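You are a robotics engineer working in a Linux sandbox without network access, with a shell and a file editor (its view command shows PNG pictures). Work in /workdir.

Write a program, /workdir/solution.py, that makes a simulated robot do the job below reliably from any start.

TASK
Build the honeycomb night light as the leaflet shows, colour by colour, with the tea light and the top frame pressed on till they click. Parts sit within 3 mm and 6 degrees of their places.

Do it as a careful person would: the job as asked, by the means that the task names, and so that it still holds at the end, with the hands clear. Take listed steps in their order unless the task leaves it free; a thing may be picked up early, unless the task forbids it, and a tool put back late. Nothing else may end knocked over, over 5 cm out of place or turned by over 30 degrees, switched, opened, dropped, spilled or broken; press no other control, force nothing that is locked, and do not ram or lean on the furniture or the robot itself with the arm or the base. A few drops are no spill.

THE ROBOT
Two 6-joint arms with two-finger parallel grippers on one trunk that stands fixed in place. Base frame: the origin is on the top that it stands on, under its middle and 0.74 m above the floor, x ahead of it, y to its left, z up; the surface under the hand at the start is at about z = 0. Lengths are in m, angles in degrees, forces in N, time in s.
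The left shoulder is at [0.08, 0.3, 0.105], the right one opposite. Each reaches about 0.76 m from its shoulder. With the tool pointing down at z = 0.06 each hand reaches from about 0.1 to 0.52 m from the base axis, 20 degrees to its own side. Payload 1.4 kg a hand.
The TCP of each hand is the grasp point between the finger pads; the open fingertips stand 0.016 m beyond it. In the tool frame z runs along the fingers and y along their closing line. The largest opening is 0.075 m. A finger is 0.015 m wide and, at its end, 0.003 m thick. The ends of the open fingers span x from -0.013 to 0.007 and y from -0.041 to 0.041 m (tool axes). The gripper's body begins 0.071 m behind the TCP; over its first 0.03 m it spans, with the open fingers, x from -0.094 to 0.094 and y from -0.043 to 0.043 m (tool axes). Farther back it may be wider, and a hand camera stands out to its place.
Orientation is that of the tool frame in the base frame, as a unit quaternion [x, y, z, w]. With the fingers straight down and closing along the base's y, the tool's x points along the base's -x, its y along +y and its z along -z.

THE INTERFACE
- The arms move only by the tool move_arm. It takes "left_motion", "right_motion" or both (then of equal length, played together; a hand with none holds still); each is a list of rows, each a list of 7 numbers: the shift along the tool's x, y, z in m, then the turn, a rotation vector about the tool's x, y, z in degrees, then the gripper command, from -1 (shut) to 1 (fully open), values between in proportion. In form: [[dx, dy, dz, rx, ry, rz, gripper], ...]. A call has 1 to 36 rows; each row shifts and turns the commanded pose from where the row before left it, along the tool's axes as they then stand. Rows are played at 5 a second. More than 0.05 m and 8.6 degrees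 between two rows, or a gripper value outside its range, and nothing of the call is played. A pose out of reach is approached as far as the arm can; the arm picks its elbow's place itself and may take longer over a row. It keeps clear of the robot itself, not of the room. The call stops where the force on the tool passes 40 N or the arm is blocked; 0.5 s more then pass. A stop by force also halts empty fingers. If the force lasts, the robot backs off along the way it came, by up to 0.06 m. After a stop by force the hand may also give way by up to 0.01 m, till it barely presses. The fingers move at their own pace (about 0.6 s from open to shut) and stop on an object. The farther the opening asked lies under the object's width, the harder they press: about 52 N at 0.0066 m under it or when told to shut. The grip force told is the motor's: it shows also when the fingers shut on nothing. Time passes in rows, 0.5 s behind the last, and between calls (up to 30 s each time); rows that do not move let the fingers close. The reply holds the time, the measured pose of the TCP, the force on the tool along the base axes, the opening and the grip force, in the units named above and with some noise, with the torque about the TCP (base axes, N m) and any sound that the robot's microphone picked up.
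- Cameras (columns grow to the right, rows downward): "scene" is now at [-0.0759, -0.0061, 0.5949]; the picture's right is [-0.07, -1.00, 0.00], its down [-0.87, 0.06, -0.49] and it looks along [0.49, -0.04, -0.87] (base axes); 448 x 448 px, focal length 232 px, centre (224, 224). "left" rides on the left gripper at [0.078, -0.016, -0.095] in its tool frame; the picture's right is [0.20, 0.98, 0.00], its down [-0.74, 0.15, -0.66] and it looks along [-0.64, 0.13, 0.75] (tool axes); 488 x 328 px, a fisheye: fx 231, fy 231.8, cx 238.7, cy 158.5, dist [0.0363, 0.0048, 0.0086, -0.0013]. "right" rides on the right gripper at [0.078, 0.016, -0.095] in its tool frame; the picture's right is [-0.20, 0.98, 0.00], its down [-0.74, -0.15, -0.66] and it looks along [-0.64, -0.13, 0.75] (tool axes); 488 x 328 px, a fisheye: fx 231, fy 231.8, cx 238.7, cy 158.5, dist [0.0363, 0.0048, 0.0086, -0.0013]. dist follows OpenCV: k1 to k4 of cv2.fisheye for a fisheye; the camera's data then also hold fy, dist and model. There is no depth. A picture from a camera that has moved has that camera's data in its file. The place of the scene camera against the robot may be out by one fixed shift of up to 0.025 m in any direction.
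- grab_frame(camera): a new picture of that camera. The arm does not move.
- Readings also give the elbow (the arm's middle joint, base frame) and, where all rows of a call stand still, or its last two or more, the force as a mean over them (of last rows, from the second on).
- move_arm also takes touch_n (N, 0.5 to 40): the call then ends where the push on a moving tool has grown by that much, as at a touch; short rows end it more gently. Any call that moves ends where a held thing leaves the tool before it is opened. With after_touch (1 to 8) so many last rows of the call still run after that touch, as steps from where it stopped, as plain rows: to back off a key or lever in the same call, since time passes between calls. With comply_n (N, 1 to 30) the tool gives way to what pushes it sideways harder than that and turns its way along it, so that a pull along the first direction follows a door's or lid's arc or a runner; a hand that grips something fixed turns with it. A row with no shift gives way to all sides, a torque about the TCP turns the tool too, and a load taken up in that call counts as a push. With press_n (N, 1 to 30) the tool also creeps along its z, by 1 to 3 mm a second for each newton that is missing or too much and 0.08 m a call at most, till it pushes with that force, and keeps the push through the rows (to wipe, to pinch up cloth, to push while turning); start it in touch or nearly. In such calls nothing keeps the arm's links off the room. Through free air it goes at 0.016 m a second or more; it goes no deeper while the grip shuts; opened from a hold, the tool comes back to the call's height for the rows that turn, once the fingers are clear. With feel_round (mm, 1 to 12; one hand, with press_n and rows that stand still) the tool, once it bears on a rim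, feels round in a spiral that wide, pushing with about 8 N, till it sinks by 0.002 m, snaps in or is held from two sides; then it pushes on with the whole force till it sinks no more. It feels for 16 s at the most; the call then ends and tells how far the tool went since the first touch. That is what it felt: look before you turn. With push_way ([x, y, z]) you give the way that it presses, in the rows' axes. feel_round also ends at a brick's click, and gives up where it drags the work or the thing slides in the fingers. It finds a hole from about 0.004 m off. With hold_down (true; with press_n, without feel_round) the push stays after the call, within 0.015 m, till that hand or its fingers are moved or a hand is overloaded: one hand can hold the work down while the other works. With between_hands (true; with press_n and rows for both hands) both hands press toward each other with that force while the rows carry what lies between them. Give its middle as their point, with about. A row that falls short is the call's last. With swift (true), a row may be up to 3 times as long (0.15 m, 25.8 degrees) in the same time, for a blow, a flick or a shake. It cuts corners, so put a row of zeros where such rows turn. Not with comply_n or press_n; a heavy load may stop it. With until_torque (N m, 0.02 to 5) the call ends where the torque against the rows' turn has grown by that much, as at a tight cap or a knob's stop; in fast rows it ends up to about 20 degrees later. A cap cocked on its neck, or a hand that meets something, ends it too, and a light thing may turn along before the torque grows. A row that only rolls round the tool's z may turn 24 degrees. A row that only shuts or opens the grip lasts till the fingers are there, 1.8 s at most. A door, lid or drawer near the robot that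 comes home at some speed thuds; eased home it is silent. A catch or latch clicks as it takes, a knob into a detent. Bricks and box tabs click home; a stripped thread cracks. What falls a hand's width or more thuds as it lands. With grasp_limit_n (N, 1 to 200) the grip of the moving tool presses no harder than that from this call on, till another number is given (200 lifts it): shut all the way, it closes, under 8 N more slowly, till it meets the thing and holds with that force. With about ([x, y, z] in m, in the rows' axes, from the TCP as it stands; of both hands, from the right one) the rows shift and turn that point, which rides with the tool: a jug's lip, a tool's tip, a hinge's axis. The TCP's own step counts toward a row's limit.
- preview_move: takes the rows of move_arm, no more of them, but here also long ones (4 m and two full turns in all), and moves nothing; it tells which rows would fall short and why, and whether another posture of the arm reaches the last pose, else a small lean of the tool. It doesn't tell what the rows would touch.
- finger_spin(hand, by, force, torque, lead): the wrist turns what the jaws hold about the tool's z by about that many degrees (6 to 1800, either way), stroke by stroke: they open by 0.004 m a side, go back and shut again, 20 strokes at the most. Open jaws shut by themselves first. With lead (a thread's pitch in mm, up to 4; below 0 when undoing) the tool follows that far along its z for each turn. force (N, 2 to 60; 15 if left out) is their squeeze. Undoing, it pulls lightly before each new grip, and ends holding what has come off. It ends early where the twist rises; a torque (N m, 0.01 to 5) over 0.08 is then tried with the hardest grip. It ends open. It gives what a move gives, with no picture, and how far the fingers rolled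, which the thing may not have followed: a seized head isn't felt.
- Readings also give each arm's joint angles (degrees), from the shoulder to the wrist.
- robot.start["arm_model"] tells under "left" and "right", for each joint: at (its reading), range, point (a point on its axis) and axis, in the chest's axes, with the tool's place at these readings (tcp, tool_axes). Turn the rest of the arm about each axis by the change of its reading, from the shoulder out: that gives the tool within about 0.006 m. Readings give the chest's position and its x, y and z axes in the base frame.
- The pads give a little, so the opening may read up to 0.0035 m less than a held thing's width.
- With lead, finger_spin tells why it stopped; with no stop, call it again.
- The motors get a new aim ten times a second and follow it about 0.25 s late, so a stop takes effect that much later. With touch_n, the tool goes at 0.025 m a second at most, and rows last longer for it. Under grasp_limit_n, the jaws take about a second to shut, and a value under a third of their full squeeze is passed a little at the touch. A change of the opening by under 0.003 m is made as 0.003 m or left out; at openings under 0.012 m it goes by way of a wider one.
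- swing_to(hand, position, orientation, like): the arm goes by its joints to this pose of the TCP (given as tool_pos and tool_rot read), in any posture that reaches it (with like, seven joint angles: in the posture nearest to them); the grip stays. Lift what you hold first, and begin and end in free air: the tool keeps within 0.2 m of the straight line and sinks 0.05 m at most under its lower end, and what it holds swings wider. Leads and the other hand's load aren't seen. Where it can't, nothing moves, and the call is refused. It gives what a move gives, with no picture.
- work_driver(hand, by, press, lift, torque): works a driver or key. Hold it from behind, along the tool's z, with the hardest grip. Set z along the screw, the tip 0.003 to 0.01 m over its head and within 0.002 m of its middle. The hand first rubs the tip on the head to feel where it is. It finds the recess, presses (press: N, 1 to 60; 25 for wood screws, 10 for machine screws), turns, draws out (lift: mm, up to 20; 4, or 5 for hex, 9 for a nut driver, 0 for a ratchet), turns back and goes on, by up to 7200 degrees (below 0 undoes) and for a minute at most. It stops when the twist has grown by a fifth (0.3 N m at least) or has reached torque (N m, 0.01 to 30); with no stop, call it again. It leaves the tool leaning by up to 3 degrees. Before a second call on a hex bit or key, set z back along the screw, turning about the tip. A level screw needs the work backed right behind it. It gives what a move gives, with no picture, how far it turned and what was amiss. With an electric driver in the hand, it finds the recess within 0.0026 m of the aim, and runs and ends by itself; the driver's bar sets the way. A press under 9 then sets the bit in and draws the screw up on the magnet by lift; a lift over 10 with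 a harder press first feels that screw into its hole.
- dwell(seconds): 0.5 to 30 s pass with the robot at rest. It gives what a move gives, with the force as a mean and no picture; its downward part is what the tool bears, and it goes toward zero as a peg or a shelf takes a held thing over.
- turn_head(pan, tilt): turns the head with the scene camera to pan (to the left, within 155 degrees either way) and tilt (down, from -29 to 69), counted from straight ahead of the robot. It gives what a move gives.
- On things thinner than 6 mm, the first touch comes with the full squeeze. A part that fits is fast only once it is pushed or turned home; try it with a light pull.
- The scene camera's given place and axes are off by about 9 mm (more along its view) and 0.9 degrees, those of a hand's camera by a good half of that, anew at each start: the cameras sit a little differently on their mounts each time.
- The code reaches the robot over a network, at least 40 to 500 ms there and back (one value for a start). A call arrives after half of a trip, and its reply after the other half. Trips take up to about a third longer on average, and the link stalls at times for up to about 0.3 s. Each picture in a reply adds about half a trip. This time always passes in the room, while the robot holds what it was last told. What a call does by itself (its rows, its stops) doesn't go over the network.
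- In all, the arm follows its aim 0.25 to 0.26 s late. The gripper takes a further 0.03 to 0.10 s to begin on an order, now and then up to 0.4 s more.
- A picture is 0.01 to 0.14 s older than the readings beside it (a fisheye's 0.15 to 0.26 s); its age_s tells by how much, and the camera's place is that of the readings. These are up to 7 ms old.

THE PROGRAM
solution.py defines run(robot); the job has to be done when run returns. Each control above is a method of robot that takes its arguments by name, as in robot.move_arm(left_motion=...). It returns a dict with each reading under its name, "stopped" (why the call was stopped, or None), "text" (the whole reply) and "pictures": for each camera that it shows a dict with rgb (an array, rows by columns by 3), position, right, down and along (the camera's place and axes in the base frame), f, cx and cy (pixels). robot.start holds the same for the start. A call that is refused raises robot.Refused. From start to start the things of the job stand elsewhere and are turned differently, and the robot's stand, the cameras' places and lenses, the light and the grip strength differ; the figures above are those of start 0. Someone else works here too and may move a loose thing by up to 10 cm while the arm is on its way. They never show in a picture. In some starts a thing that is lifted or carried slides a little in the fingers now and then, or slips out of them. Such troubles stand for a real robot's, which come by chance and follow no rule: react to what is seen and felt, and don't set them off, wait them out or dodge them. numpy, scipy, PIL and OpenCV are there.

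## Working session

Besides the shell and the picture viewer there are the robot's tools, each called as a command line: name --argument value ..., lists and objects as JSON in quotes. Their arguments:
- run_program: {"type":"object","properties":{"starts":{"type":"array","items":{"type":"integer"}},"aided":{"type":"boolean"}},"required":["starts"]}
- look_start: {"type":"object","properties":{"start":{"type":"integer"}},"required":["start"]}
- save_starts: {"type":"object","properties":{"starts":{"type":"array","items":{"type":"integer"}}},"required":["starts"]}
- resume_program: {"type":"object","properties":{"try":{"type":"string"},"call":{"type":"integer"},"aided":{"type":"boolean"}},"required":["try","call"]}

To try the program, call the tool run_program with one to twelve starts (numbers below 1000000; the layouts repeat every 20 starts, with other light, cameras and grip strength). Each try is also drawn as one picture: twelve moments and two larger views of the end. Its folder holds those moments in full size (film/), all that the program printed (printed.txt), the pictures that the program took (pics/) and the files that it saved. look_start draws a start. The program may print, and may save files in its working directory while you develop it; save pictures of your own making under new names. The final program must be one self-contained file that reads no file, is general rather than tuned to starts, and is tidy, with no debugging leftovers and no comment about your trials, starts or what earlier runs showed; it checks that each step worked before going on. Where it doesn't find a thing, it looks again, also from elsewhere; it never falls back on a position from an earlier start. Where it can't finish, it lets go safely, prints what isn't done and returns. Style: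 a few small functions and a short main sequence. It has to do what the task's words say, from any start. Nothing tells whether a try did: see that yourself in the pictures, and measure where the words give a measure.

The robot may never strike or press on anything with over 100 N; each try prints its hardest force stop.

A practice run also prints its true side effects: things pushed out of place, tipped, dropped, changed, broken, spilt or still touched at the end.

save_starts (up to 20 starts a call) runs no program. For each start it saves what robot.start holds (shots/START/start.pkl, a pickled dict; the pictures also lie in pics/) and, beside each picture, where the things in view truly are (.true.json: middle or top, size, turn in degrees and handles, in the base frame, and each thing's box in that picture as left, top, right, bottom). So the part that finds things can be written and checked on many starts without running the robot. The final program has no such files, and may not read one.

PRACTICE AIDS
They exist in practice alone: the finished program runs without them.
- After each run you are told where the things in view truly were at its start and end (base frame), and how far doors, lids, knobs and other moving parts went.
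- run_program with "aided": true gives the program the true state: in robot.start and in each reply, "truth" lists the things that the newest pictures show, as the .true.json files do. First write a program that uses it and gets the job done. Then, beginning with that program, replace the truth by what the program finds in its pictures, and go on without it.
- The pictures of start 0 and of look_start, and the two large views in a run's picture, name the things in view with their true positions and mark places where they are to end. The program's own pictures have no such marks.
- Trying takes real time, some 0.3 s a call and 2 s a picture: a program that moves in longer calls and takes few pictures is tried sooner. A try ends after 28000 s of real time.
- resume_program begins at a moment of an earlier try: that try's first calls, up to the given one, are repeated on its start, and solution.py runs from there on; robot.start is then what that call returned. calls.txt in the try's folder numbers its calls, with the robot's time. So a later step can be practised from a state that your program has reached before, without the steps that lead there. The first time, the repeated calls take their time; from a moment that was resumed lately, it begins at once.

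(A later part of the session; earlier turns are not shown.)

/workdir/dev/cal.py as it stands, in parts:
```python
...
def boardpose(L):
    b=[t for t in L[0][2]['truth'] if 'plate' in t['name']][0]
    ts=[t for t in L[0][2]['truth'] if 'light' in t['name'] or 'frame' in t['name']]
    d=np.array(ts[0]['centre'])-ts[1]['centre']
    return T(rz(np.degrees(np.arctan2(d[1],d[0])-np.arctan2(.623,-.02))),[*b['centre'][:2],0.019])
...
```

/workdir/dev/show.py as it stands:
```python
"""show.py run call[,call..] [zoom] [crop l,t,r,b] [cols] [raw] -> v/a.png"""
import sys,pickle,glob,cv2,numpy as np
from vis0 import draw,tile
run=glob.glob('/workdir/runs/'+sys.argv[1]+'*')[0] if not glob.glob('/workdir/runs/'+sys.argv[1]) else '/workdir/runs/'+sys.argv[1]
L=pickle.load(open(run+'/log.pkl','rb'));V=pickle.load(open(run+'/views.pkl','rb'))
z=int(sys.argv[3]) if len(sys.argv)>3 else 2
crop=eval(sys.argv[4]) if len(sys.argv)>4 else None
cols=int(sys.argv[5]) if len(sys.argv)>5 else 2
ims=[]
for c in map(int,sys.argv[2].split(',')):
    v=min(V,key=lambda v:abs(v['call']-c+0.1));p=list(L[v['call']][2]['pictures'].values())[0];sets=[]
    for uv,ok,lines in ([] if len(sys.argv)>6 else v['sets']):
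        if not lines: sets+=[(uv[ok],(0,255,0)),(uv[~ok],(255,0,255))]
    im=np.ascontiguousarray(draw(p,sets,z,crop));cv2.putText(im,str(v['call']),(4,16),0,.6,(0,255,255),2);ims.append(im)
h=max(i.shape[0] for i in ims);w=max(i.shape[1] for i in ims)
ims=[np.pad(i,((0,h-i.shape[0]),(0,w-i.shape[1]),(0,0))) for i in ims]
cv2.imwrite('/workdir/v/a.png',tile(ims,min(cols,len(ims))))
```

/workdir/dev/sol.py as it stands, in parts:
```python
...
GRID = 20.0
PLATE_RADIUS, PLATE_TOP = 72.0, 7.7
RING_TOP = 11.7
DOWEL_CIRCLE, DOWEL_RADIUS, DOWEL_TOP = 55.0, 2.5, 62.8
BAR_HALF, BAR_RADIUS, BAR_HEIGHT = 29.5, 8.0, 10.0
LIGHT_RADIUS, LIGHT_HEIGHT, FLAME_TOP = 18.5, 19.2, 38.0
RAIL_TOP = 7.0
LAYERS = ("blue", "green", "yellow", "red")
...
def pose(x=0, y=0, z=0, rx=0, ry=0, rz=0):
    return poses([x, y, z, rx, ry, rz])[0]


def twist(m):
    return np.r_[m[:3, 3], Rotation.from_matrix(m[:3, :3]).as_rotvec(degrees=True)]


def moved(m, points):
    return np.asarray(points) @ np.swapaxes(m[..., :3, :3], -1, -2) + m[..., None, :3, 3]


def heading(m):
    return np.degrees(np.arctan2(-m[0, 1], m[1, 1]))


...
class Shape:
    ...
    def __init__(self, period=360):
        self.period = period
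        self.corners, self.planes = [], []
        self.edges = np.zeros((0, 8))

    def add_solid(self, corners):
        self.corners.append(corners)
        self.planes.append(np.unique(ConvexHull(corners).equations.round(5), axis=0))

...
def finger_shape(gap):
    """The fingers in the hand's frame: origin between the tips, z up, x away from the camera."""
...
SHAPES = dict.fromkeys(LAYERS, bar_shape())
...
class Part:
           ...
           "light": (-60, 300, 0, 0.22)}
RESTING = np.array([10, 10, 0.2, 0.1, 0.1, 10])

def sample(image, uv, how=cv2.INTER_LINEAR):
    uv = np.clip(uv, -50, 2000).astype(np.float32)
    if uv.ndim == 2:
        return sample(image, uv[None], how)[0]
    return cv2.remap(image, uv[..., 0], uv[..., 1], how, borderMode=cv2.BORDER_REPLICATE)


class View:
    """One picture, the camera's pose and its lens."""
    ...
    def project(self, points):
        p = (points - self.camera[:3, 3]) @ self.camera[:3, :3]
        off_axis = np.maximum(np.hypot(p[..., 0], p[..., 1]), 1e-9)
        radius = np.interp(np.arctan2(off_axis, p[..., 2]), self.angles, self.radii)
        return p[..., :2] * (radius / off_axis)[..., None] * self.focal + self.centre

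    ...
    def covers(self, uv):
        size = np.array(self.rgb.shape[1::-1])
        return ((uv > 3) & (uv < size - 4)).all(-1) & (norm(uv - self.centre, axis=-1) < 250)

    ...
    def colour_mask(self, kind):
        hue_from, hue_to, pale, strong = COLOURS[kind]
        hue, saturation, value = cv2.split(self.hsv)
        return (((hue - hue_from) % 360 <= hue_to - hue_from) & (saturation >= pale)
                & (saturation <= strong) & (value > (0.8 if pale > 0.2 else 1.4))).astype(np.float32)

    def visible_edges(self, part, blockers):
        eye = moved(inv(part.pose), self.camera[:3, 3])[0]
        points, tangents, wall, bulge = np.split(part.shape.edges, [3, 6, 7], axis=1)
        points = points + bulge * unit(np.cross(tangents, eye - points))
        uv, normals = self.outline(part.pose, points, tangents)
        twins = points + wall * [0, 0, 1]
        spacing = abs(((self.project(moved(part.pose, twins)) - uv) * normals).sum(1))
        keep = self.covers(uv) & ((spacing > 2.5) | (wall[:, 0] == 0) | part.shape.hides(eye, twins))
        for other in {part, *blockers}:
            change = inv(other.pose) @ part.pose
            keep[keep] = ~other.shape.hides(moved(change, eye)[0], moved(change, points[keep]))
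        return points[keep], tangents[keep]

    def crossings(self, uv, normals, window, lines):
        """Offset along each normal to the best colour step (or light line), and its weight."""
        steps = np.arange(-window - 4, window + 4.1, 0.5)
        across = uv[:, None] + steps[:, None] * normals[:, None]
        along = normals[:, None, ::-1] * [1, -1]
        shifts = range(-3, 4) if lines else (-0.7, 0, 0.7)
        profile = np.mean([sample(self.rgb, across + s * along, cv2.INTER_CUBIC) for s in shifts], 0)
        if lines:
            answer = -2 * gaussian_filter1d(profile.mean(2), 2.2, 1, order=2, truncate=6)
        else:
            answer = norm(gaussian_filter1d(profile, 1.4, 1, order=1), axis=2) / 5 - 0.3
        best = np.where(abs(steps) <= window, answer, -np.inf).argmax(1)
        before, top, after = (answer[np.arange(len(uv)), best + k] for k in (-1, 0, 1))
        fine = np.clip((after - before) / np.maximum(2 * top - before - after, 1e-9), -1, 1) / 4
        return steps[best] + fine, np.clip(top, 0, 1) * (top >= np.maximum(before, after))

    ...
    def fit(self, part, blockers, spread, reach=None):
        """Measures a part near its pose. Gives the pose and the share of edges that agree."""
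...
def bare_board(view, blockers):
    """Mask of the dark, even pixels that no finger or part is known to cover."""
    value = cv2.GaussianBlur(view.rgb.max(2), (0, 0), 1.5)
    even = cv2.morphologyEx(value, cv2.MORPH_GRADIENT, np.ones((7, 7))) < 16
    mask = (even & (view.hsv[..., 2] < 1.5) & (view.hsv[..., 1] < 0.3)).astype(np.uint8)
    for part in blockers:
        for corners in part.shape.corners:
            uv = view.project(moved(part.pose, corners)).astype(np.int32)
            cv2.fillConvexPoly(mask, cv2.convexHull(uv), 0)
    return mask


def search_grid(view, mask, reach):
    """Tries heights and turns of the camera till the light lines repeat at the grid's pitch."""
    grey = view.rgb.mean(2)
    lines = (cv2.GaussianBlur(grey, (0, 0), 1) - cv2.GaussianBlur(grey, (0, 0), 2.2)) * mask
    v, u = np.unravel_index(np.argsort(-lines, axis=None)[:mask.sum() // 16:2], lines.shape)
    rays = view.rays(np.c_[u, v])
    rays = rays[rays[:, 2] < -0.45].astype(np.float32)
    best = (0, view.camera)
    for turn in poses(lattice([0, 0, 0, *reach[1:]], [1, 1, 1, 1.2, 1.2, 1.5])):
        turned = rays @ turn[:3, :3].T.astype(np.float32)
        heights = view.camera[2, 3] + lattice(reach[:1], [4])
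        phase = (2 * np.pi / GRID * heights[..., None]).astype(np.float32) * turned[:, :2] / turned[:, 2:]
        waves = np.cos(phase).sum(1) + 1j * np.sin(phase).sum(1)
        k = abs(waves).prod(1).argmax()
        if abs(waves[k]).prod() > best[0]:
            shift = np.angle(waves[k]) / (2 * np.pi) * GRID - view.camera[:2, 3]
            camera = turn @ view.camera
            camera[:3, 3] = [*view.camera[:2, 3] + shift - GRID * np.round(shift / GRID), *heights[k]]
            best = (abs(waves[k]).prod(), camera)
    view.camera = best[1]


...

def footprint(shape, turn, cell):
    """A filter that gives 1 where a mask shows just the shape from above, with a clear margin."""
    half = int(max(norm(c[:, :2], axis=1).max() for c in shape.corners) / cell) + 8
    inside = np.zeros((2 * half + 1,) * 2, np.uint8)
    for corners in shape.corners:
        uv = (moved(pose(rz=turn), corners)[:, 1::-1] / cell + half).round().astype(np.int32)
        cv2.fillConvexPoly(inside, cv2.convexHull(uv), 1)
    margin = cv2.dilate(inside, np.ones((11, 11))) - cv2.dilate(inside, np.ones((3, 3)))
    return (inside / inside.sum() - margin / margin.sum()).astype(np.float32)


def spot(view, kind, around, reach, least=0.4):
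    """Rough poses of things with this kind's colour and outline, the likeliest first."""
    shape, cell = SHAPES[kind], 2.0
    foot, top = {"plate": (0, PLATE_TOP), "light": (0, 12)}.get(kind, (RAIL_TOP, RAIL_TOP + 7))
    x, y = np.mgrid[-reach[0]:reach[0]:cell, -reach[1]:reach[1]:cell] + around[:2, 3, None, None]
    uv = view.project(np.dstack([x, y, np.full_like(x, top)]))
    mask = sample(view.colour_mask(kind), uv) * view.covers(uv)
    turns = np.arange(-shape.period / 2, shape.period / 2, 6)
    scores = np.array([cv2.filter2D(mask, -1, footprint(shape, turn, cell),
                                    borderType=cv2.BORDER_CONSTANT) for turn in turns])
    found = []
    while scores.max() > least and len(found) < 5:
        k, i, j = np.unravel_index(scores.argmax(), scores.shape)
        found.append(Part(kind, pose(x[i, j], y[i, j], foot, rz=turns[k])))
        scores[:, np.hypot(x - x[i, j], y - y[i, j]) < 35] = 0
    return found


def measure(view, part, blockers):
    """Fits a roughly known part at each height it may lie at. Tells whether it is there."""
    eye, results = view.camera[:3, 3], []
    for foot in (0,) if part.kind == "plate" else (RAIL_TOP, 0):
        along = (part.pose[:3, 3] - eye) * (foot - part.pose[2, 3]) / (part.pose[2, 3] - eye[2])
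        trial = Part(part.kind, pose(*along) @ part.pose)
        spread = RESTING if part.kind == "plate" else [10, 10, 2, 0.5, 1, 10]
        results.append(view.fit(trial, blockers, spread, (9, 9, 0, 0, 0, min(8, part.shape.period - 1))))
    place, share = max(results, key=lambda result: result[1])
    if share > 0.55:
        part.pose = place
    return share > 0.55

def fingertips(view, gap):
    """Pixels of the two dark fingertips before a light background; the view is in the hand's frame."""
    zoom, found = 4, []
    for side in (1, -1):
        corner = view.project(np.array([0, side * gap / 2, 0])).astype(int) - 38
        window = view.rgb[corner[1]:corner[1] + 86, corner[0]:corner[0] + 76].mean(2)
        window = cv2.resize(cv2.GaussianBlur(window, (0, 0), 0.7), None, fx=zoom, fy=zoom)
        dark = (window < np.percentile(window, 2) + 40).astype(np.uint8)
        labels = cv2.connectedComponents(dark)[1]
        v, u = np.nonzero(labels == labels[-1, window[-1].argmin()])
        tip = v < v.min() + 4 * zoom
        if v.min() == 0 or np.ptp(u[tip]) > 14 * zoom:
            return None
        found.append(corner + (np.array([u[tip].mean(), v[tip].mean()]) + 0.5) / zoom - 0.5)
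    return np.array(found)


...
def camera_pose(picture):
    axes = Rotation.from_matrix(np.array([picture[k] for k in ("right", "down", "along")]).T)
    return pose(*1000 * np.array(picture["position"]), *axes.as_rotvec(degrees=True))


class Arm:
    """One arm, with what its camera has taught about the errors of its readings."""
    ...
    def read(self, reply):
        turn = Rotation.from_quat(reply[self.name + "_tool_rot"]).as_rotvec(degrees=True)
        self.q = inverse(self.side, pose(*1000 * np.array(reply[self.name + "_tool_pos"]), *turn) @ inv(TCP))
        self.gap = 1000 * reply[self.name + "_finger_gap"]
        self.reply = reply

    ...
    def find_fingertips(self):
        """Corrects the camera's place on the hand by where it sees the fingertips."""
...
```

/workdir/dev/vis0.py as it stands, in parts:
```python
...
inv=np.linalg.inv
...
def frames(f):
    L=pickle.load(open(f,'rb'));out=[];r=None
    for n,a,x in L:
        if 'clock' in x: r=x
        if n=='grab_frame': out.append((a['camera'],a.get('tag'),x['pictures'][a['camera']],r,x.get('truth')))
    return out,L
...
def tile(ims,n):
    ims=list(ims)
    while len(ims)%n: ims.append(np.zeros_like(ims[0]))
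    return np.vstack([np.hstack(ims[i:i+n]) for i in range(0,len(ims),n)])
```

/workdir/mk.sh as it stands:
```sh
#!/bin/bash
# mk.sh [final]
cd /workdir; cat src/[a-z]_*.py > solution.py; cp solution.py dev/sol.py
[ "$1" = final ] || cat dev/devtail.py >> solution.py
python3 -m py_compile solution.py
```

View /workdir/runs/009_start0/film.png

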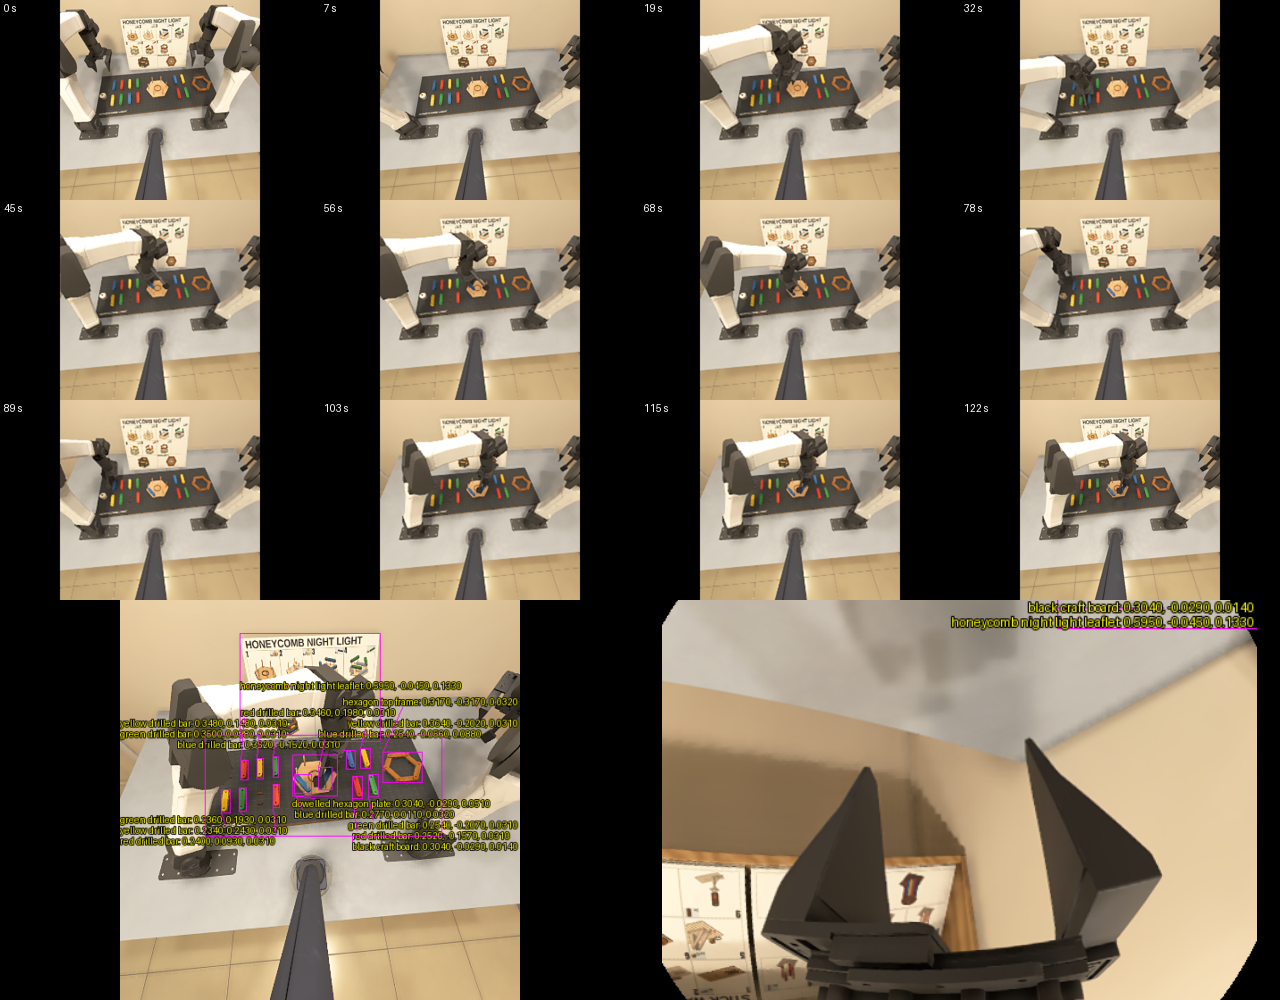

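```bash
cd /workdir && python3 dev/show.py 009 15,24,40,42,50,54 2 "(60,0,440,250)" 2; python3 - <<'E'
import pickle
L=pickle.load(open('/workdir/runs/009_start0/log.pkl','rb'))
print(L[23][2]['text']);print(L[41][2]['text'][:300])
E
head -30 runs/009_start0/calls.txt | cut -c1-100 | tail -8
```

```text
clock: 38.4
left_tool_pos: [0.2332, 0.1361, 0.0403]
left_tool_rot: [-0.04, 0.991, -0.018, 0.126]
left_force: [1.3, -1.2, 0.5]
left_wrist_torque: [0.03, -0.01, 0.0]
left_finger_gap: 0.0151
left_finger_force: 52.1
left_joint angles: [41.9, -8.8, 0.0, 131.4, 45.5, 98.5, 45.6]
left_elbow: [0.0449, 0.314, 0.3661]
right_tool_pos: [0.3333, -0.5162, 0.1666]
right_tool_rot: [0.334, 0.917, -0.076, 0.204]
right_force: [0.8, -0.7, 1.3]
right_wrist_torque: [0.07, 0.01, 0.01]
right_finger_gap: 0.075
right_finger_force: 0.0
right_joint angles: [-38.1, 3.6, 0.0, 92.4, 58.9, 91.1, 1.8]
right_elbow: [0.0889, -0.3221, 0.3689]
left joints allow a turn about the tool's z of: [180.0, -70.0]
chest position: [-0.0001, -0.0001, 0.105]
chest axes: [[1.0, 0.0, 0.0], [0.0, 1.0, 0.0], [0.0, 0.0, 1.0]]
head pan, tilt: [-4.1, 60.7]
clock: 59.7
left_tool_pos: [0.2735, 0.0029, 0.093]
left_tool_rot: [-0.304, 0.946, 0.011, 0.11]
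left_force: [-0.3, -0.7, 0.1]
left_wrist_torque: [0.01, -0.01, -0.03]
left_finger_gap: 0.0151
left_finger_force: 51.7
left_joint angles: [53.1, 18.2, 0.0, 89.5, 69.3, 102.4, 88.4]
left_elbow: [0.122, 0.218
23 38.4 s move_arm
24 38.8 s grab_frame
25 40.5 s move_arm
26 40.9 s grab_frame
27 44.7 s move_arm
28 45.1 s grab_frame
29 46.8 s move_arm
30 47.2 s grab_frame
```

View /workdir/v/a.png

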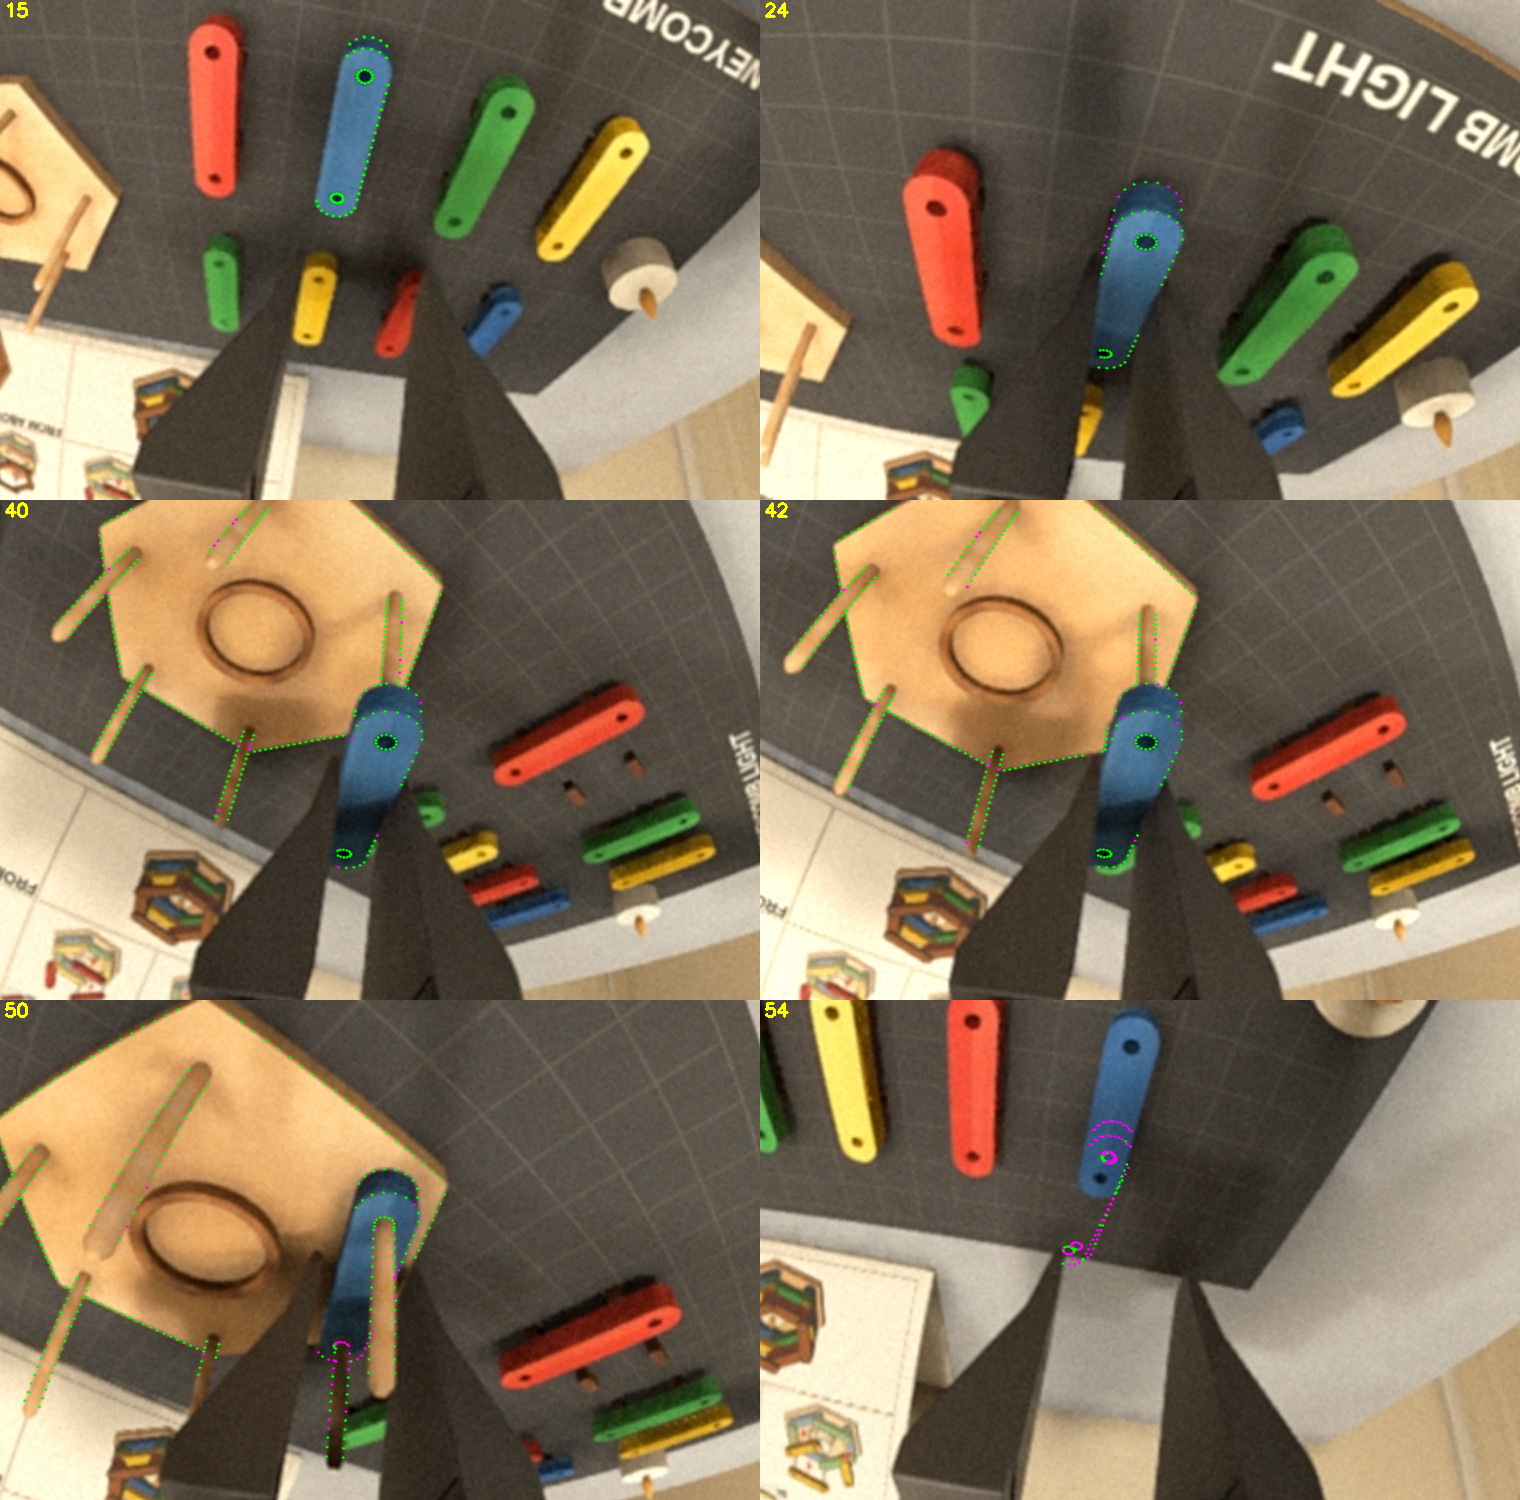

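```bash
cd /workdir && cat > dev/rp.py <<'E'
import sol as S, pickle, glob, numpy as np, cv2
from numpy.linalg import inv,norm
from vis0 import draw,tile
np.set_printoptions(precision=2,suppress=True,linewidth=190,floatmode='fixed',sign=' ')
def load(run):
    run='/workdir/runs/'+run;run=(glob.glob(run) or glob.glob(run+'*'))[0]
    L=pickle.load(open(run+'/log.pkl','rb'));V={v['call']:v for v in pickle.load(open(run+'/views.pkl','rb'))}
    for c,v in V.items(): v['p']=list(L[c][2]['pictures'].values())[0]
    return L,V
def view(v): return S.View(v['p'],v['camera'].copy())
def fingers(v): return S.Part('f',v['hand'],S.finger_shape(v['gap']))
E
cat > dev/t3.py <<'E'
from rp import *
from scipy.ndimage import gaussian_filter1d
L,V=load('009')
old=S.View.crossings
def mk(gam):
    def crossings(self,uv,normals,window,lines):
        if lines: return old(self,uv,normals,window,lines)
        steps=np.arange(-window-4,window+4.1,.5);across=uv[:,None]+steps[:,None]*normals[:,None];along=normals[:,None,::-1]*[1,-1]
        pr=np.mean([S.sample(self.rgb,across+s*along,cv2.INTER_CUBIC) for s in (-.7,0,.7)],0).clip(1)
        m=pr.mean(1,keepdims=True);pr=m*(pr/m)**gam/gam
        answer=norm(gaussian_filter1d(pr,1.4,1,order=1),axis=2)/5-.3
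        best=np.where(abs(steps)<=window,answer,-np.inf).argmax(1)
        b,t,a=(answer[np.arange(len(uv)),best+k] for k in (-1,0,1))
        return steps[best]+np.clip((a-b)/np.maximum(2*t-b-a,1e-9),-1,1)/4,np.clip(t,0,1)*(t>=np.maximum(a,b))
    return crossings
g0=inv(V[19]['fits'][0]['out'][0])@V[24]['hand'];print(S.twist(g0))
for gam in (1,1.6,2.2):
    S.View.crossings=mk(gam);print('gamma',gam)
    for c in (24,26,28,30,34,39,42,44,46,48):
        v=view(V[c]);bar=S.Part('blue',V[c]['hand']@inv(g0));pl=S.Part('plate',V[max(c,28)]['fits'][1]['out'][0])
        for _ in range(2): bar.pose,sh=v.fit(bar,[fingers(V[c]),pl],[5,1,5,.5,5,1])
        pl.pose,s2=v.fit(pl,[fingers(V[c]),bar],[5,5,5,.1,.1,5])
        print(c,'%.2f'%sh,S.twist(inv(bar.pose)@V[c]['hand']),'%.2f'%s2,S.twist(pl.pose)[[0,1,2,5]])
E
python3 dev/t3.py
```

```text
[ -0.21  -0.27  -0.81  -0.02 -14.87  -0.05]
gamma 1
24 0.86 [  1.21  -0.21  -2.01  -0.14 -15.57   0.48] 0.88 [-20.19 -10.13   0.07  -0.13]
26 0.88 [  1.09  -0.27  -1.80  -0.26 -15.69   0.44] 0.92 [-20.03 -10.23   0.06  -0.16]
28 0.89 [ -0.22  -0.39  -0.89  -0.10 -15.21   0.58] 0.92 [-19.86  -9.89  -0.28  -0.15]
30 0.90 [  0.20  -0.27  -1.29  -0.16 -15.20   0.76] 0.96 [-19.80  -9.78  -0.34  -0.11]
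34 0.90 [ -0.74  -0.51  -0.57  -0.07 -14.87   0.89] 0.95 [-19.77  -9.88  -0.28  -0.09]
39 0.91 [  0.18  -0.33  -1.16  -0.23 -15.32   0.71] 0.95 [-19.81  -9.87  -0.33  -0.10]
42 0.85 [  0.35  -0.32  -1.28  -0.18 -15.34   0.69] 0.96 [-19.82  -9.83  -0.33  -0.04]
44 0.71 [ -1.27  -0.60  -0.86  -0.02 -13.80   0.92] 0.92 [-20.10  -8.75  -0.28   0.37]
46 0.75 [ -2.00  -0.65   0.15   0.19 -13.77   1.08] 0.91 [-20.32  -8.68  -0.21   0.31]
48 0.77 [ -1.86  -0.87   0.55  -0.17 -14.45   0.43] 0.95 [-20.56  -8.90  -0.08   0.35]
gamma 1.6
24 0.93 [  0.05  -0.39  -1.18   0.04 -15.15   0.59] 0.85 [-19.94 -10.35  -0.08  -0.11]
26 0.94 [ -0.05  -0.50  -1.03  -0.21 -15.15   0.44] 0.91 [-19.80 -10.48  -0.15  -0.16]
28 0.91 [ -0.34  -0.44  -0.89  -0.10 -15.16   0.58] 0.90 [-19.74  -9.89  -0.64  -0.17]
30 0.95 [ -0.62  -0.52  -0.70  -0.19 -14.97   0.55] 0.95 [-19.67  -9.77  -0.67  -0.13]
34 0.97 [ -0.35  -0.37  -0.98  -0.08 -15.04   0.77] 0.95 [-19.63  -9.86  -0.63  -0.11]
39 0.97 [ -0.75  -0.53  -0.46  -0.12 -14.99   0.66] 0.94 [-19.67  -9.85  -0.68  -0.13]
42 0.93 [ -0.31  -0.39  -0.96  -0.05 -14.90   0.69] 0.96 [-19.69  -9.80  -0.63  -0.04]
44 0.84 [ -0.77  -0.48  -1.21  -0.16 -14.06   0.69] 0.92 [-19.96  -8.74  -0.53   0.38]
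46 0.84 [ -1.18  -0.54  -0.35   0.10 -14.42   0.82] 0.91 [-20.21  -8.66  -0.40   0.33]
48 0.78 [ -1.19  -0.80  -0.00  -0.15 -14.80   0.27] 0.93 [-20.56  -8.86  -0.14   0.39]
gamma 2.2
24 0.87 [ -0.80  -0.56  -0.42   0.13 -14.96   0.64] 0.86 [-19.72 -10.54  -0.22  -0.10]
26 0.85 [ -1.10  -0.70  -0.32  -0.05 -14.54   0.44] 0.89 [-19.61 -10.68  -0.33  -0.17]
28 0.79 [ -0.58  -0.41  -0.87   0.03 -14.92   0.64] 0.89 [-19.64  -9.88  -0.94  -0.18]
30 0.81 [ -0.90  -0.60  -0.32  -0.00 -15.04   0.39] 0.94 [-19.53  -9.76  -0.97  -0.15]
34 0.89 [ -0.37  -0.32  -1.04  -0.03 -15.01   0.72] 0.93 [-19.49  -9.83  -0.94  -0.11]
39 0.87 [ -0.76  -0.51  -0.47  -0.03 -15.11   0.51] 0.92 [-19.53  -9.83  -0.99  -0.13]
42 0.84 [ -0.54  -0.40  -0.92   0.05 -14.75   0.63] 0.95 [-19.58  -9.78  -0.88  -0.04]
44 0.81 [ -0.85  -0.71  -0.63  -0.14 -14.66   0.23] 0.92 [-19.81  -8.72  -0.78   0.41]
46 0.82 [ -1.04  -0.60  -0.30   0.10 -14.61   0.55] 0.88 [-20.09  -8.63  -0.60   0.37]
48 0.74 [ -0.73  -0.76  -0.37  -0.04 -14.98   0.17] 0.92 [-20.47  -8.81  -0.26   0.43]
```

```bash
cd /workdir && python3 - <<'E'
p='src/b_vision.py';s=open(p).read()
s=s.replace('''            answer = norm(gaussian_filter1d(profile, 1.4, 1, order=1), axis=2) / 5 - 0.3
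''','''            level = profile.clip(1).mean(1, keepdims=True)
            linear = level * (profile.clip(1) / level) ** GAMMA / GAMMA
            answer = norm(gaussian_filter1d(linear, 1.4, 1, order=1), axis=2) / 5 - 0.3
''')
s=s.replace("RESTING = np.array([10, 10, 0.2, 0.1, 0.1, 10])","GAMMA = 1.8\nRESTING = np.array([10, 10, 0.02, 0.02, 0.02, 10])")
s=s.replace('''    def visible_edges(self''','''    def uncovered(self, parts):
        """Mask of the pixels that none of these parts covers."""
        mask = np.ones(self.rgb.shape[:2], np.uint8)
        for part in parts:
            for corners in part.shape.corners:
                uv = self.project(moved(part.pose, corners)).round().astype(np.int32)
                cv2.fillConvexPoly(mask, cv2.convexHull(uv), 0)
        return mask

    def visible_edges(self''')
a=s.index("    mask = (even &");b=s.index("def search_grid")
s=s[:a]+"    return (even & (view.hsv[..., 2] < 1.5) & (view.hsv[..., 1] < 0.3)) * view.uncovered(blockers)\n\n\n"+s[b:]
a=s.index("def footprint");b=s.index("def fingertips")
s=s[:a]+'''def footprint(shape, turn, cell):
    """A filter that gives 1 where a mask shows just the shape from above, with a clear margin."""
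    half = int(shape.radius / cell) + 8
    inside = np.zeros((2 * half + 1,) * 2, np.uint8)
    for corners in shape.corners:
        uv = (moved(pose(rz=turn), corners)[:, 1::-1] / cell + half).round().astype(np.int32)
        cv2.fillConvexPoly(inside, cv2.convexHull(uv), 1)
    margin = cv2.dilate(inside, np.ones((11, 11))) - cv2.dilate(inside, np.ones((5, 5)))
    return (inside / inside.sum() - 1.5 * margin / margin.sum()).astype(np.float32)


def spot(view, kind, around, reach, built=(), least=0.45):
    """Rough poses of things with this kind's colour and outline, the likeliest first."""
    shape, cell = SHAPES[kind], 2.0
    foot, top = {"plate": (0, PLATE_TOP), "light": (0, 12)}.get(kind, (RAIL_TOP, RAIL_TOP + 7))
    x, y = np.mgrid[-reach[0]:reach[0]:cell, -reach[1]:reach[1]:cell] + around[:2, 3, None, None]
    uv = view.project(np.dstack([x, y, np.full_like(x, top)]))
    mask = sample(view.colour_mask(kind) * view.uncovered(built), uv)
    turns = np.arange(-shape.period / 2, shape.period / 2, 6)
    scores = np.array([cv2.filter2D(mask, -1, footprint(shape, turn, cell)) for turn in turns])
    scores *= view.covers(uv)
    found = []
    while scores.max() > least and len(found) < 5:
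        k, i, j = np.unravel_index(scores.argmax(), scores.shape)
        found.append(Part(kind, pose(x[i, j], y[i, j], foot, rz=turns[k])))
        found[-1].score = scores.max()
        scores[:, np.hypot(x - x[i, j], y - y[i, j]) < 1.3 * shape.radius] = 0
    return found


def measure(view, part, blockers):
    """Fits a roughly known part in each way it may lie. Tells whether it is there."""
    eye, results = view.camera[:3, 3], []
    feet = {"plate": [0], "light": [0], "frame": [BLOCK_TOP, 0]}.get(part.kind, [RAIL_TOP, 0])
    for foot, turn in itertools.product(feet, (0, 60) if part.kind == "frame" else (0,)):
        along = (part.pose[:3, 3] - eye) * (foot - part.pose[2, 3]) / (part.pose[2, 3] - eye[2])
        trial = Part(part.kind, pose(*along) @ part.pose @ pose(rz=turn))
        results.append(view.fit(trial, blockers, RESTING, (9, 9, 0, 0, 0, min(8, part.shape.period - 1))))
    place, share = max(results, key=lambda result: result[1])
    if share > 0.55:
        part.pose = place
    part.shares = [round(r[1], 2) for r in results]
    return share > 0.55


'''+s[b:]
open(p,'w').write(s)
p='src/a_geometry.py';s=open(p).read()
s=s.replace("RAIL_TOP = 7.0","RAIL_TOP, BLOCK_TOP = 7.0, 8.0").replace("72.0, 7.7","71.6, 8.0").replace("2.5, 62.8","2.5, 63.0").replace("RING_TOP = 11.7","RING_TOP = 12.0")
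s=s.replace("        self.period = period\n","        self.period, self.radius = period, 0\n").replace("        self.corners.append(corners)\n","        self.radius = max(self.radius, norm(corners[:, :2], axis=1).max())\n        self.corners.append(corners)\n")
open(p,'w').write(s)
E
./mk.sh
cat > dev/t1.py <<'E'
import sol as S, time
from cal import *
np.set_printoptions(precision=2,suppress=True,linewidth=170,floatmode='fixed',sign=' ')
out=pickle.load(open('dev/cal1.pkl','rb'))
class R0: pass
for run in ['005_start12','005_start11']:
  F,L=frames(f'runs/{run}/log.pkl');B=boardpose(L);B[:3,3]*=1000;B=B@S.pose(0,10)
  R0.start=L[0][2];A={h:S.Arm(R0,h) for h in SG}
  for i in (0,23):
    h,tag,p,r,_=F[i];a=A[h];a.read(r);a.go=lambda *x:0;a.picture=lambda:p;a.find_fingertips()
  for i in (5,9,13,17,21,28,31,35,40):
    h,tag,p,r,_=F[i];a=A[h];a.read(r)
    M=inv(out[run,i]);M[:3,3]*=1000;M=S.pose(0,-10)@M;v=S.View(p,M)
    s='';f=S.Part('f',M@inv(a.mount),S.finger_shape(a.gap))
    for kind in ('plate','frame','light','blue','green'):
        for c in S.spot(v,kind,f.pose,(160,200)):
            okk=S.measure(v,c,[f]);s+=' %s%s%.2f%s(%.1f %.1f %.0f %.1f)'%(kind[:2],'' if okk else '!',c.score,[int(100*x) for x in c.shares],*(S.twist(c.pose)[[0,1,2,5]]+[0,10,0,0]))
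    print(i,s)
E
python3 dev/t1.py
cat > dev/t4.py <<'E'
from rp import *
import json
for n in range(20):
    st=pickle.load(open(f'shots/{n}/start.pkl','rb'));p=st['pictures']['scene'];v=S.View(p,S.pose(z=-19)@S.camera_pose(p))
    pl=S.spot(v,'plate',S.pose(330),(250,450));s='%d pl %s'%(n,['%.2f'%c.score for c in pl])
    T=json.load(open(f'shots/{n}/pics/000_scene.true.json'))['things']
    sh=np.array(T[0]['centre'][:2])*1000-pl[0].pose[:2,3];s+='%s %.0f'%(sh.round().astype(int),(S.heading(pl[0].pose)-T[0]['yaw']-90+30)%60-30)
    for k in ('light','frame',*S.LAYERS):
        s+=' '+k[0]+':'+','.join('%.0f/%.0f'%(100*c.score,min([norm(np.array(t['centre'][:2])*1000-c.pose[:2,3]-sh) for t in T if k in t['name']]+[999])) for c in S.spot(v,k,pl[0].pose,(230,460),least=.3))
    print(s)
E
python3 dev/t4.py
```

```text
5  fr0.90[43, 90, 33, 36](-0.0 -288.0 8 -0.0) bl0.98[98, 81](51.9 -124.9 7 -0.0) gr0.84[100, 75](-58.1 -175.0 7 0.0)
9  fr0.74[36, 86, 27, 41](-0.1 -288.1 8 -0.0) gr0.97[93, 33](-57.9 -175.0 7 0.0)
13  pl0.80[90](-0.0 -0.1 -0 -0.0) li!0.59[33](158.7 -11.6 0 -0.5) li!0.48[30](-55.3 14.4 0 -0.5) bl0.89[97, 72](51.9 -124.9 7 -0.1) gr0.95[97, 88](52.0 124.6 7 -0.3)
17  pl0.47[96](-0.1 0.2 -0 -0.1) bl0.95[96, 82](52.0 -125.0 7 -0.0) gr0.92[97, 82](-58.1 -175.0 7 -0.1) gr!0.50[30, 33](80.5 123.8 7 -12.0)
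21  pl0.48[94](-0.7 -0.5 -0 -0.0) li!0.67[30](97.2 -151.3 0 -0.5) bl0.87[78, 55](52.0 -125.2 7 -0.2) gr0.65[59, 51](-52.9 -174.8 7 -0.2)
28  li0.88[93](-19.9 335.0 -0 -8.5) li!0.53[28](136.3 272.4 0 -0.5) bl0.89[99, 91](-58.0 175.1 7 0.0) bl0.47[72, 76](59.8 273.0 0 -0.7) gr0.85[98, 75](-58.0 225.0 7 -0.0) gr0.60[97, 91](51.8 125.3 7 -0.2)
31  li0.92[95](-20.1 335.0 -0 -11.8) li!0.60[28](-46.0 86.3 0 -0.5) bl0.95[88, 68](51.9 274.9 7 -0.2) bl0.88[100, 99](-58.0 175.0 7 -0.2) gr0.81[92, 74](-57.8 225.1 7 -0.0) gr!0.56[31, 23](66.0 128.3 7 -24.0)
35  pl0.67[87](-0.1 0.1 0 -0.2) gr0.98[89, 66](52.0 125.1 7 -0.1)
40  pl0.48[95](-0.2 -0.1 -0 0.1) bl0.93[99, 79](-58.0 174.8 7 -0.2) bl!0.61[51, 49](72.2 -125.5 7 6.0) gr0.95[97, 83](52.0 124.7 7 -0.2) gr0.72[97, 87](-57.9 224.7 7 -0.2)
5  fr0.90[49, 91, 31, 33](-0.0 -288.0 8 -0.1) bl0.98[98, 79](52.0 -124.9 7 -0.0) gr0.89[100, 71](-58.1 -174.9 7 -0.2)
9  fr0.79[30, 84, 21, 30](-0.1 -288.1 8 -0.0) li!0.60[27](-85.8 -251.2 0 -0.5) bl0.66[100, 82](51.8 -124.9 7 0.0) gr0.97[96, 51](-58.0 -174.9 7 0.0)
13  pl0.83[95](-0.0 -0.2 0 -0.0) li!0.66[19](155.9 -5.5 0 -0.5) bl0.99[95, 75](51.9 -124.9 7 -0.0) gr0.96[90, 83](52.1 124.6 7 0.0)
17  bl0.95[98, 83](51.7 -125.0 7 -0.0) gr0.89[98, 80](-58.1 -175.0 7 -0.0) gr0.89[100, 85](51.8 125.1 7 -0.2)
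21  pl0.48[89](-0.6 -0.6 -0 -0.0) li!0.60[23](72.4 -243.7 0 -0.5) li!0.50[35](46.4 -3.7 0 -0.5) li!0.46[18](-57.6 -203.7 0 -0.5) bl0.85[76, 67](51.9 -125.3 7 -0.2) gr0.96[93, 37](-58.1 -175.0 7 -0.1)
28  li0.89[98](-20.1 335.0 -0 -0.4) bl0.87[97, 91](-58.0 175.1 7 0.1) gr0.87[94, 65](-58.0 225.1 7 -0.1) gr0.68[100, 84](51.9 125.2 7 -0.1)
31  li0.90[100](-19.9 335.1 -0 -1.7) bl0.99[83, 63](51.9 275.0 7 0.0) bl0.98[98, 79](-58.1 175.0 7 -0.1) gr0.88[86, 59](-57.9 225.0 7 -0.1)
35  pl0.68[89](-0.3 0.3 0 -0.2) li!0.64[25](150.8 89.3 0 -0.5) li!0.55[20](150.8 -12.7 0 -0.5) gr1.00[100, 71](51.8 125.1 7 0.1)
40  bl0.91[97, 83](-58.1 174.6 7 -0.0) gr0.97[96, 82](52.0 124.7 7 -0.1)
0 pl ['0.67'][-32 -11] 3 l:75/17,42/346,35/294,33/610,32/173 f:86/10 b:99/9,97/5,95/15 g:99/12,96/7,95/8 y:97/9,90/13,84/7 r:99/7,95/7,92/11
1 pl ['0.71'][-17  11] -5 l:52/6,46/222,41/344,38/697,35/299 f:87/8 b:96/5,96/4,96/3 g:97/4,95/2,95/5 y:89/5,87/4,75/5 r:95/3,94/4,82/3
2 pl ['0.83'][ 4  3] -1 l:73/7 f: b:99/2,98/6,93/5 g:99/2,98/4,89/7 y:96/4,93/4,88/7 r:97/1,96/5,84/4
3 pl ['0.69'][-10   1] 1 l:69/14,41/345,37/168,35/503,34/693 f:87/8 b:98/5,96/4,91/12 g:97/6,97/7,95/8 y:89/6,83/4,62/11 r:94/5,94/4,85/10
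4 pl ['0.67'][-30   4] -1 l:65/344,57/13,34/696,33/394,32/165 f:82/13 b:97/9,97/11,95/7 g:98/9,97/8,97/8 y:95/9,91/9,78/16 r:98/7,95/5,93/9
5 pl ['0.67'][ -9 -17] 4 l:63/14,43/345,34/301 f:86/8 b:96/5,96/5,93/13 g:97/8,95/7,94/7 y:92/10,90/8,73/6 r:98/4,92/7,90/10
6 pl ['0.65'][-15  16] -4 l:71/9,38/346,33/623,33/821,32/651 f:90/9 b:95/3,94/5,91/8 g:98/6,97/5,95/4 y:73/4,72/8,50/8 r:94/3,92/4,84/6
7 pl ['0.69'][-16  -1] -3 l:66/6,39/344,33/656,32/640,31/302 f:87/11 b:97/6,97/4,95/8 g:98/7,98/7,96/4 y:90/4,87/7,81/9 r:98/5,96/5,89/6
8 pl ['0.75'][-5 18] 4 l:74/4,37/346,36/671,30/169 f:85/7 b:97/2,96/2,94/4 g:97/2,96/1,93/4 y:90/6,89/4,52/5 r:97/1,88/3,87/4
9 pl ['0.77'][-11  -9] -3 l:72/7,37/648,31/630,30/169 f:92/0 b:99/4,97/7,96/1 g:98/2,98/2,98/4 y:93/2,85/6,84/4 r:99/2,97/2,90/4
10 pl ['0.76'][-12  -1] -5 l:65/9,33/577,31/468,31/508 f:92/7 b:99/4,94/7,93/5 g:97/6,96/6,96/3 y:85/6,80/4,57/8 r:94/4,90/6,87/6
11 pl ['0.61', '0.54', '0.52'][-278  113] 3 l:54/561 f: b:78/255,71/270 g:77/161 y:57/274,49/154 r:64/265
12 pl ['0.74', '0.50'][-7 11] 4 l:67/820,48/8,39/193 f:92/8 b:99/6,98/4,96/5 g:98/6,97/6,97/3 y:90/5,77/5,77/7 r:95/4,94/4,85/5
13 pl ['0.50'][-34  -2] -3 l:66/19,33/654,31/327 f:81/11 b:96/8,94/8,87/18 g:97/7,95/11,91/10 y:68/13,64/12,58/11 r:88/7,87/4,71/15
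14 pl ['0.56'][-6 11] -5 l:62/17,46/344,36/303,36/665,30/819 f:79/16 b:99/10,94/8,92/15 g:96/12,94/7,94/12 y:87/10,87/12,72/10 r:94/9,92/7,85/13
15 pl ['0.74', '0.49'][ 2  1] 7 l:60/5,39/445,34/165,32/183,32/694 f:90/5 b:97/3,97/4,94/7 g:97/4,97/4,95/7 y:84/6,81/2,70/6 r:95/2,94/3,83/5
16 pl ['0.68'][-6  4] -1 l:72/346,60/7,42/301,37/651,34/394 f:84/5 b:98/4,97/3,96/6 g:98/4,98/4,96/4 y:93/4,92/4,73/3 r:97/2,93/4,89/4
17 pl ['0.58'][-14   4] -3 l:61/2,45/822,36/650,34/171,33/738 f:87/9 b:96/2,92/7,91/3 g:94/6,94/4,94/2 y:69/2,68/4,60/8 r:93/2,93/6,83/1
18 pl ['0.76'][ 3 -8] -5 l:68/346,64/18,47/335,46/307,41/307 f:88/7 b:99/8,99/4,94/12 g:98/5,97/9,96/4 y:93/6,89/4,69/11 r:97/4,97/4,90/8
19 pl ['0.70'][-14 -11] -6 l:68/7,34/348,34/646 f:85/7 b:97/3,95/8,94/3 g:96/5,96/4,95/5 y:84/5,83/3,67/5 r:99/3,92/4,89/5
```

```bash
cd /workdir && cat > dev/t5.py <<'E'
from rp import *
ims=[]
for n in (0,6,8,11,13,16):
    st=pickle.load(open(f'shots/{n}/start.pkl','rb'));p=st['pictures']['scene'];v=S.View(p,S.pose(z=-19)@S.camera_pose(p))
    c=(slice(130,280),slice(60,400));m=np.zeros((448,448,3),np.uint8)
    for k,col in dict(plate=(128,128,0),light=(0,0,128),yellow=(0,255,255),frame=(0,100,200),red=(0,0,255),green=(0,255,0),blue=(255,0,0)).items(): m|=(v.colour_mask(k)[...,None]*col).astype(np.uint8)
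    ims+=[cv2.resize(x[c],None,fx=2,fy=2,interpolation=0) for x in (p['rgb'][...,::-1],m)]
cv2.imwrite('v/a.png',tile(ims,2)[::1])
E
python3 dev/t5.py
```

```text
(no output)
```

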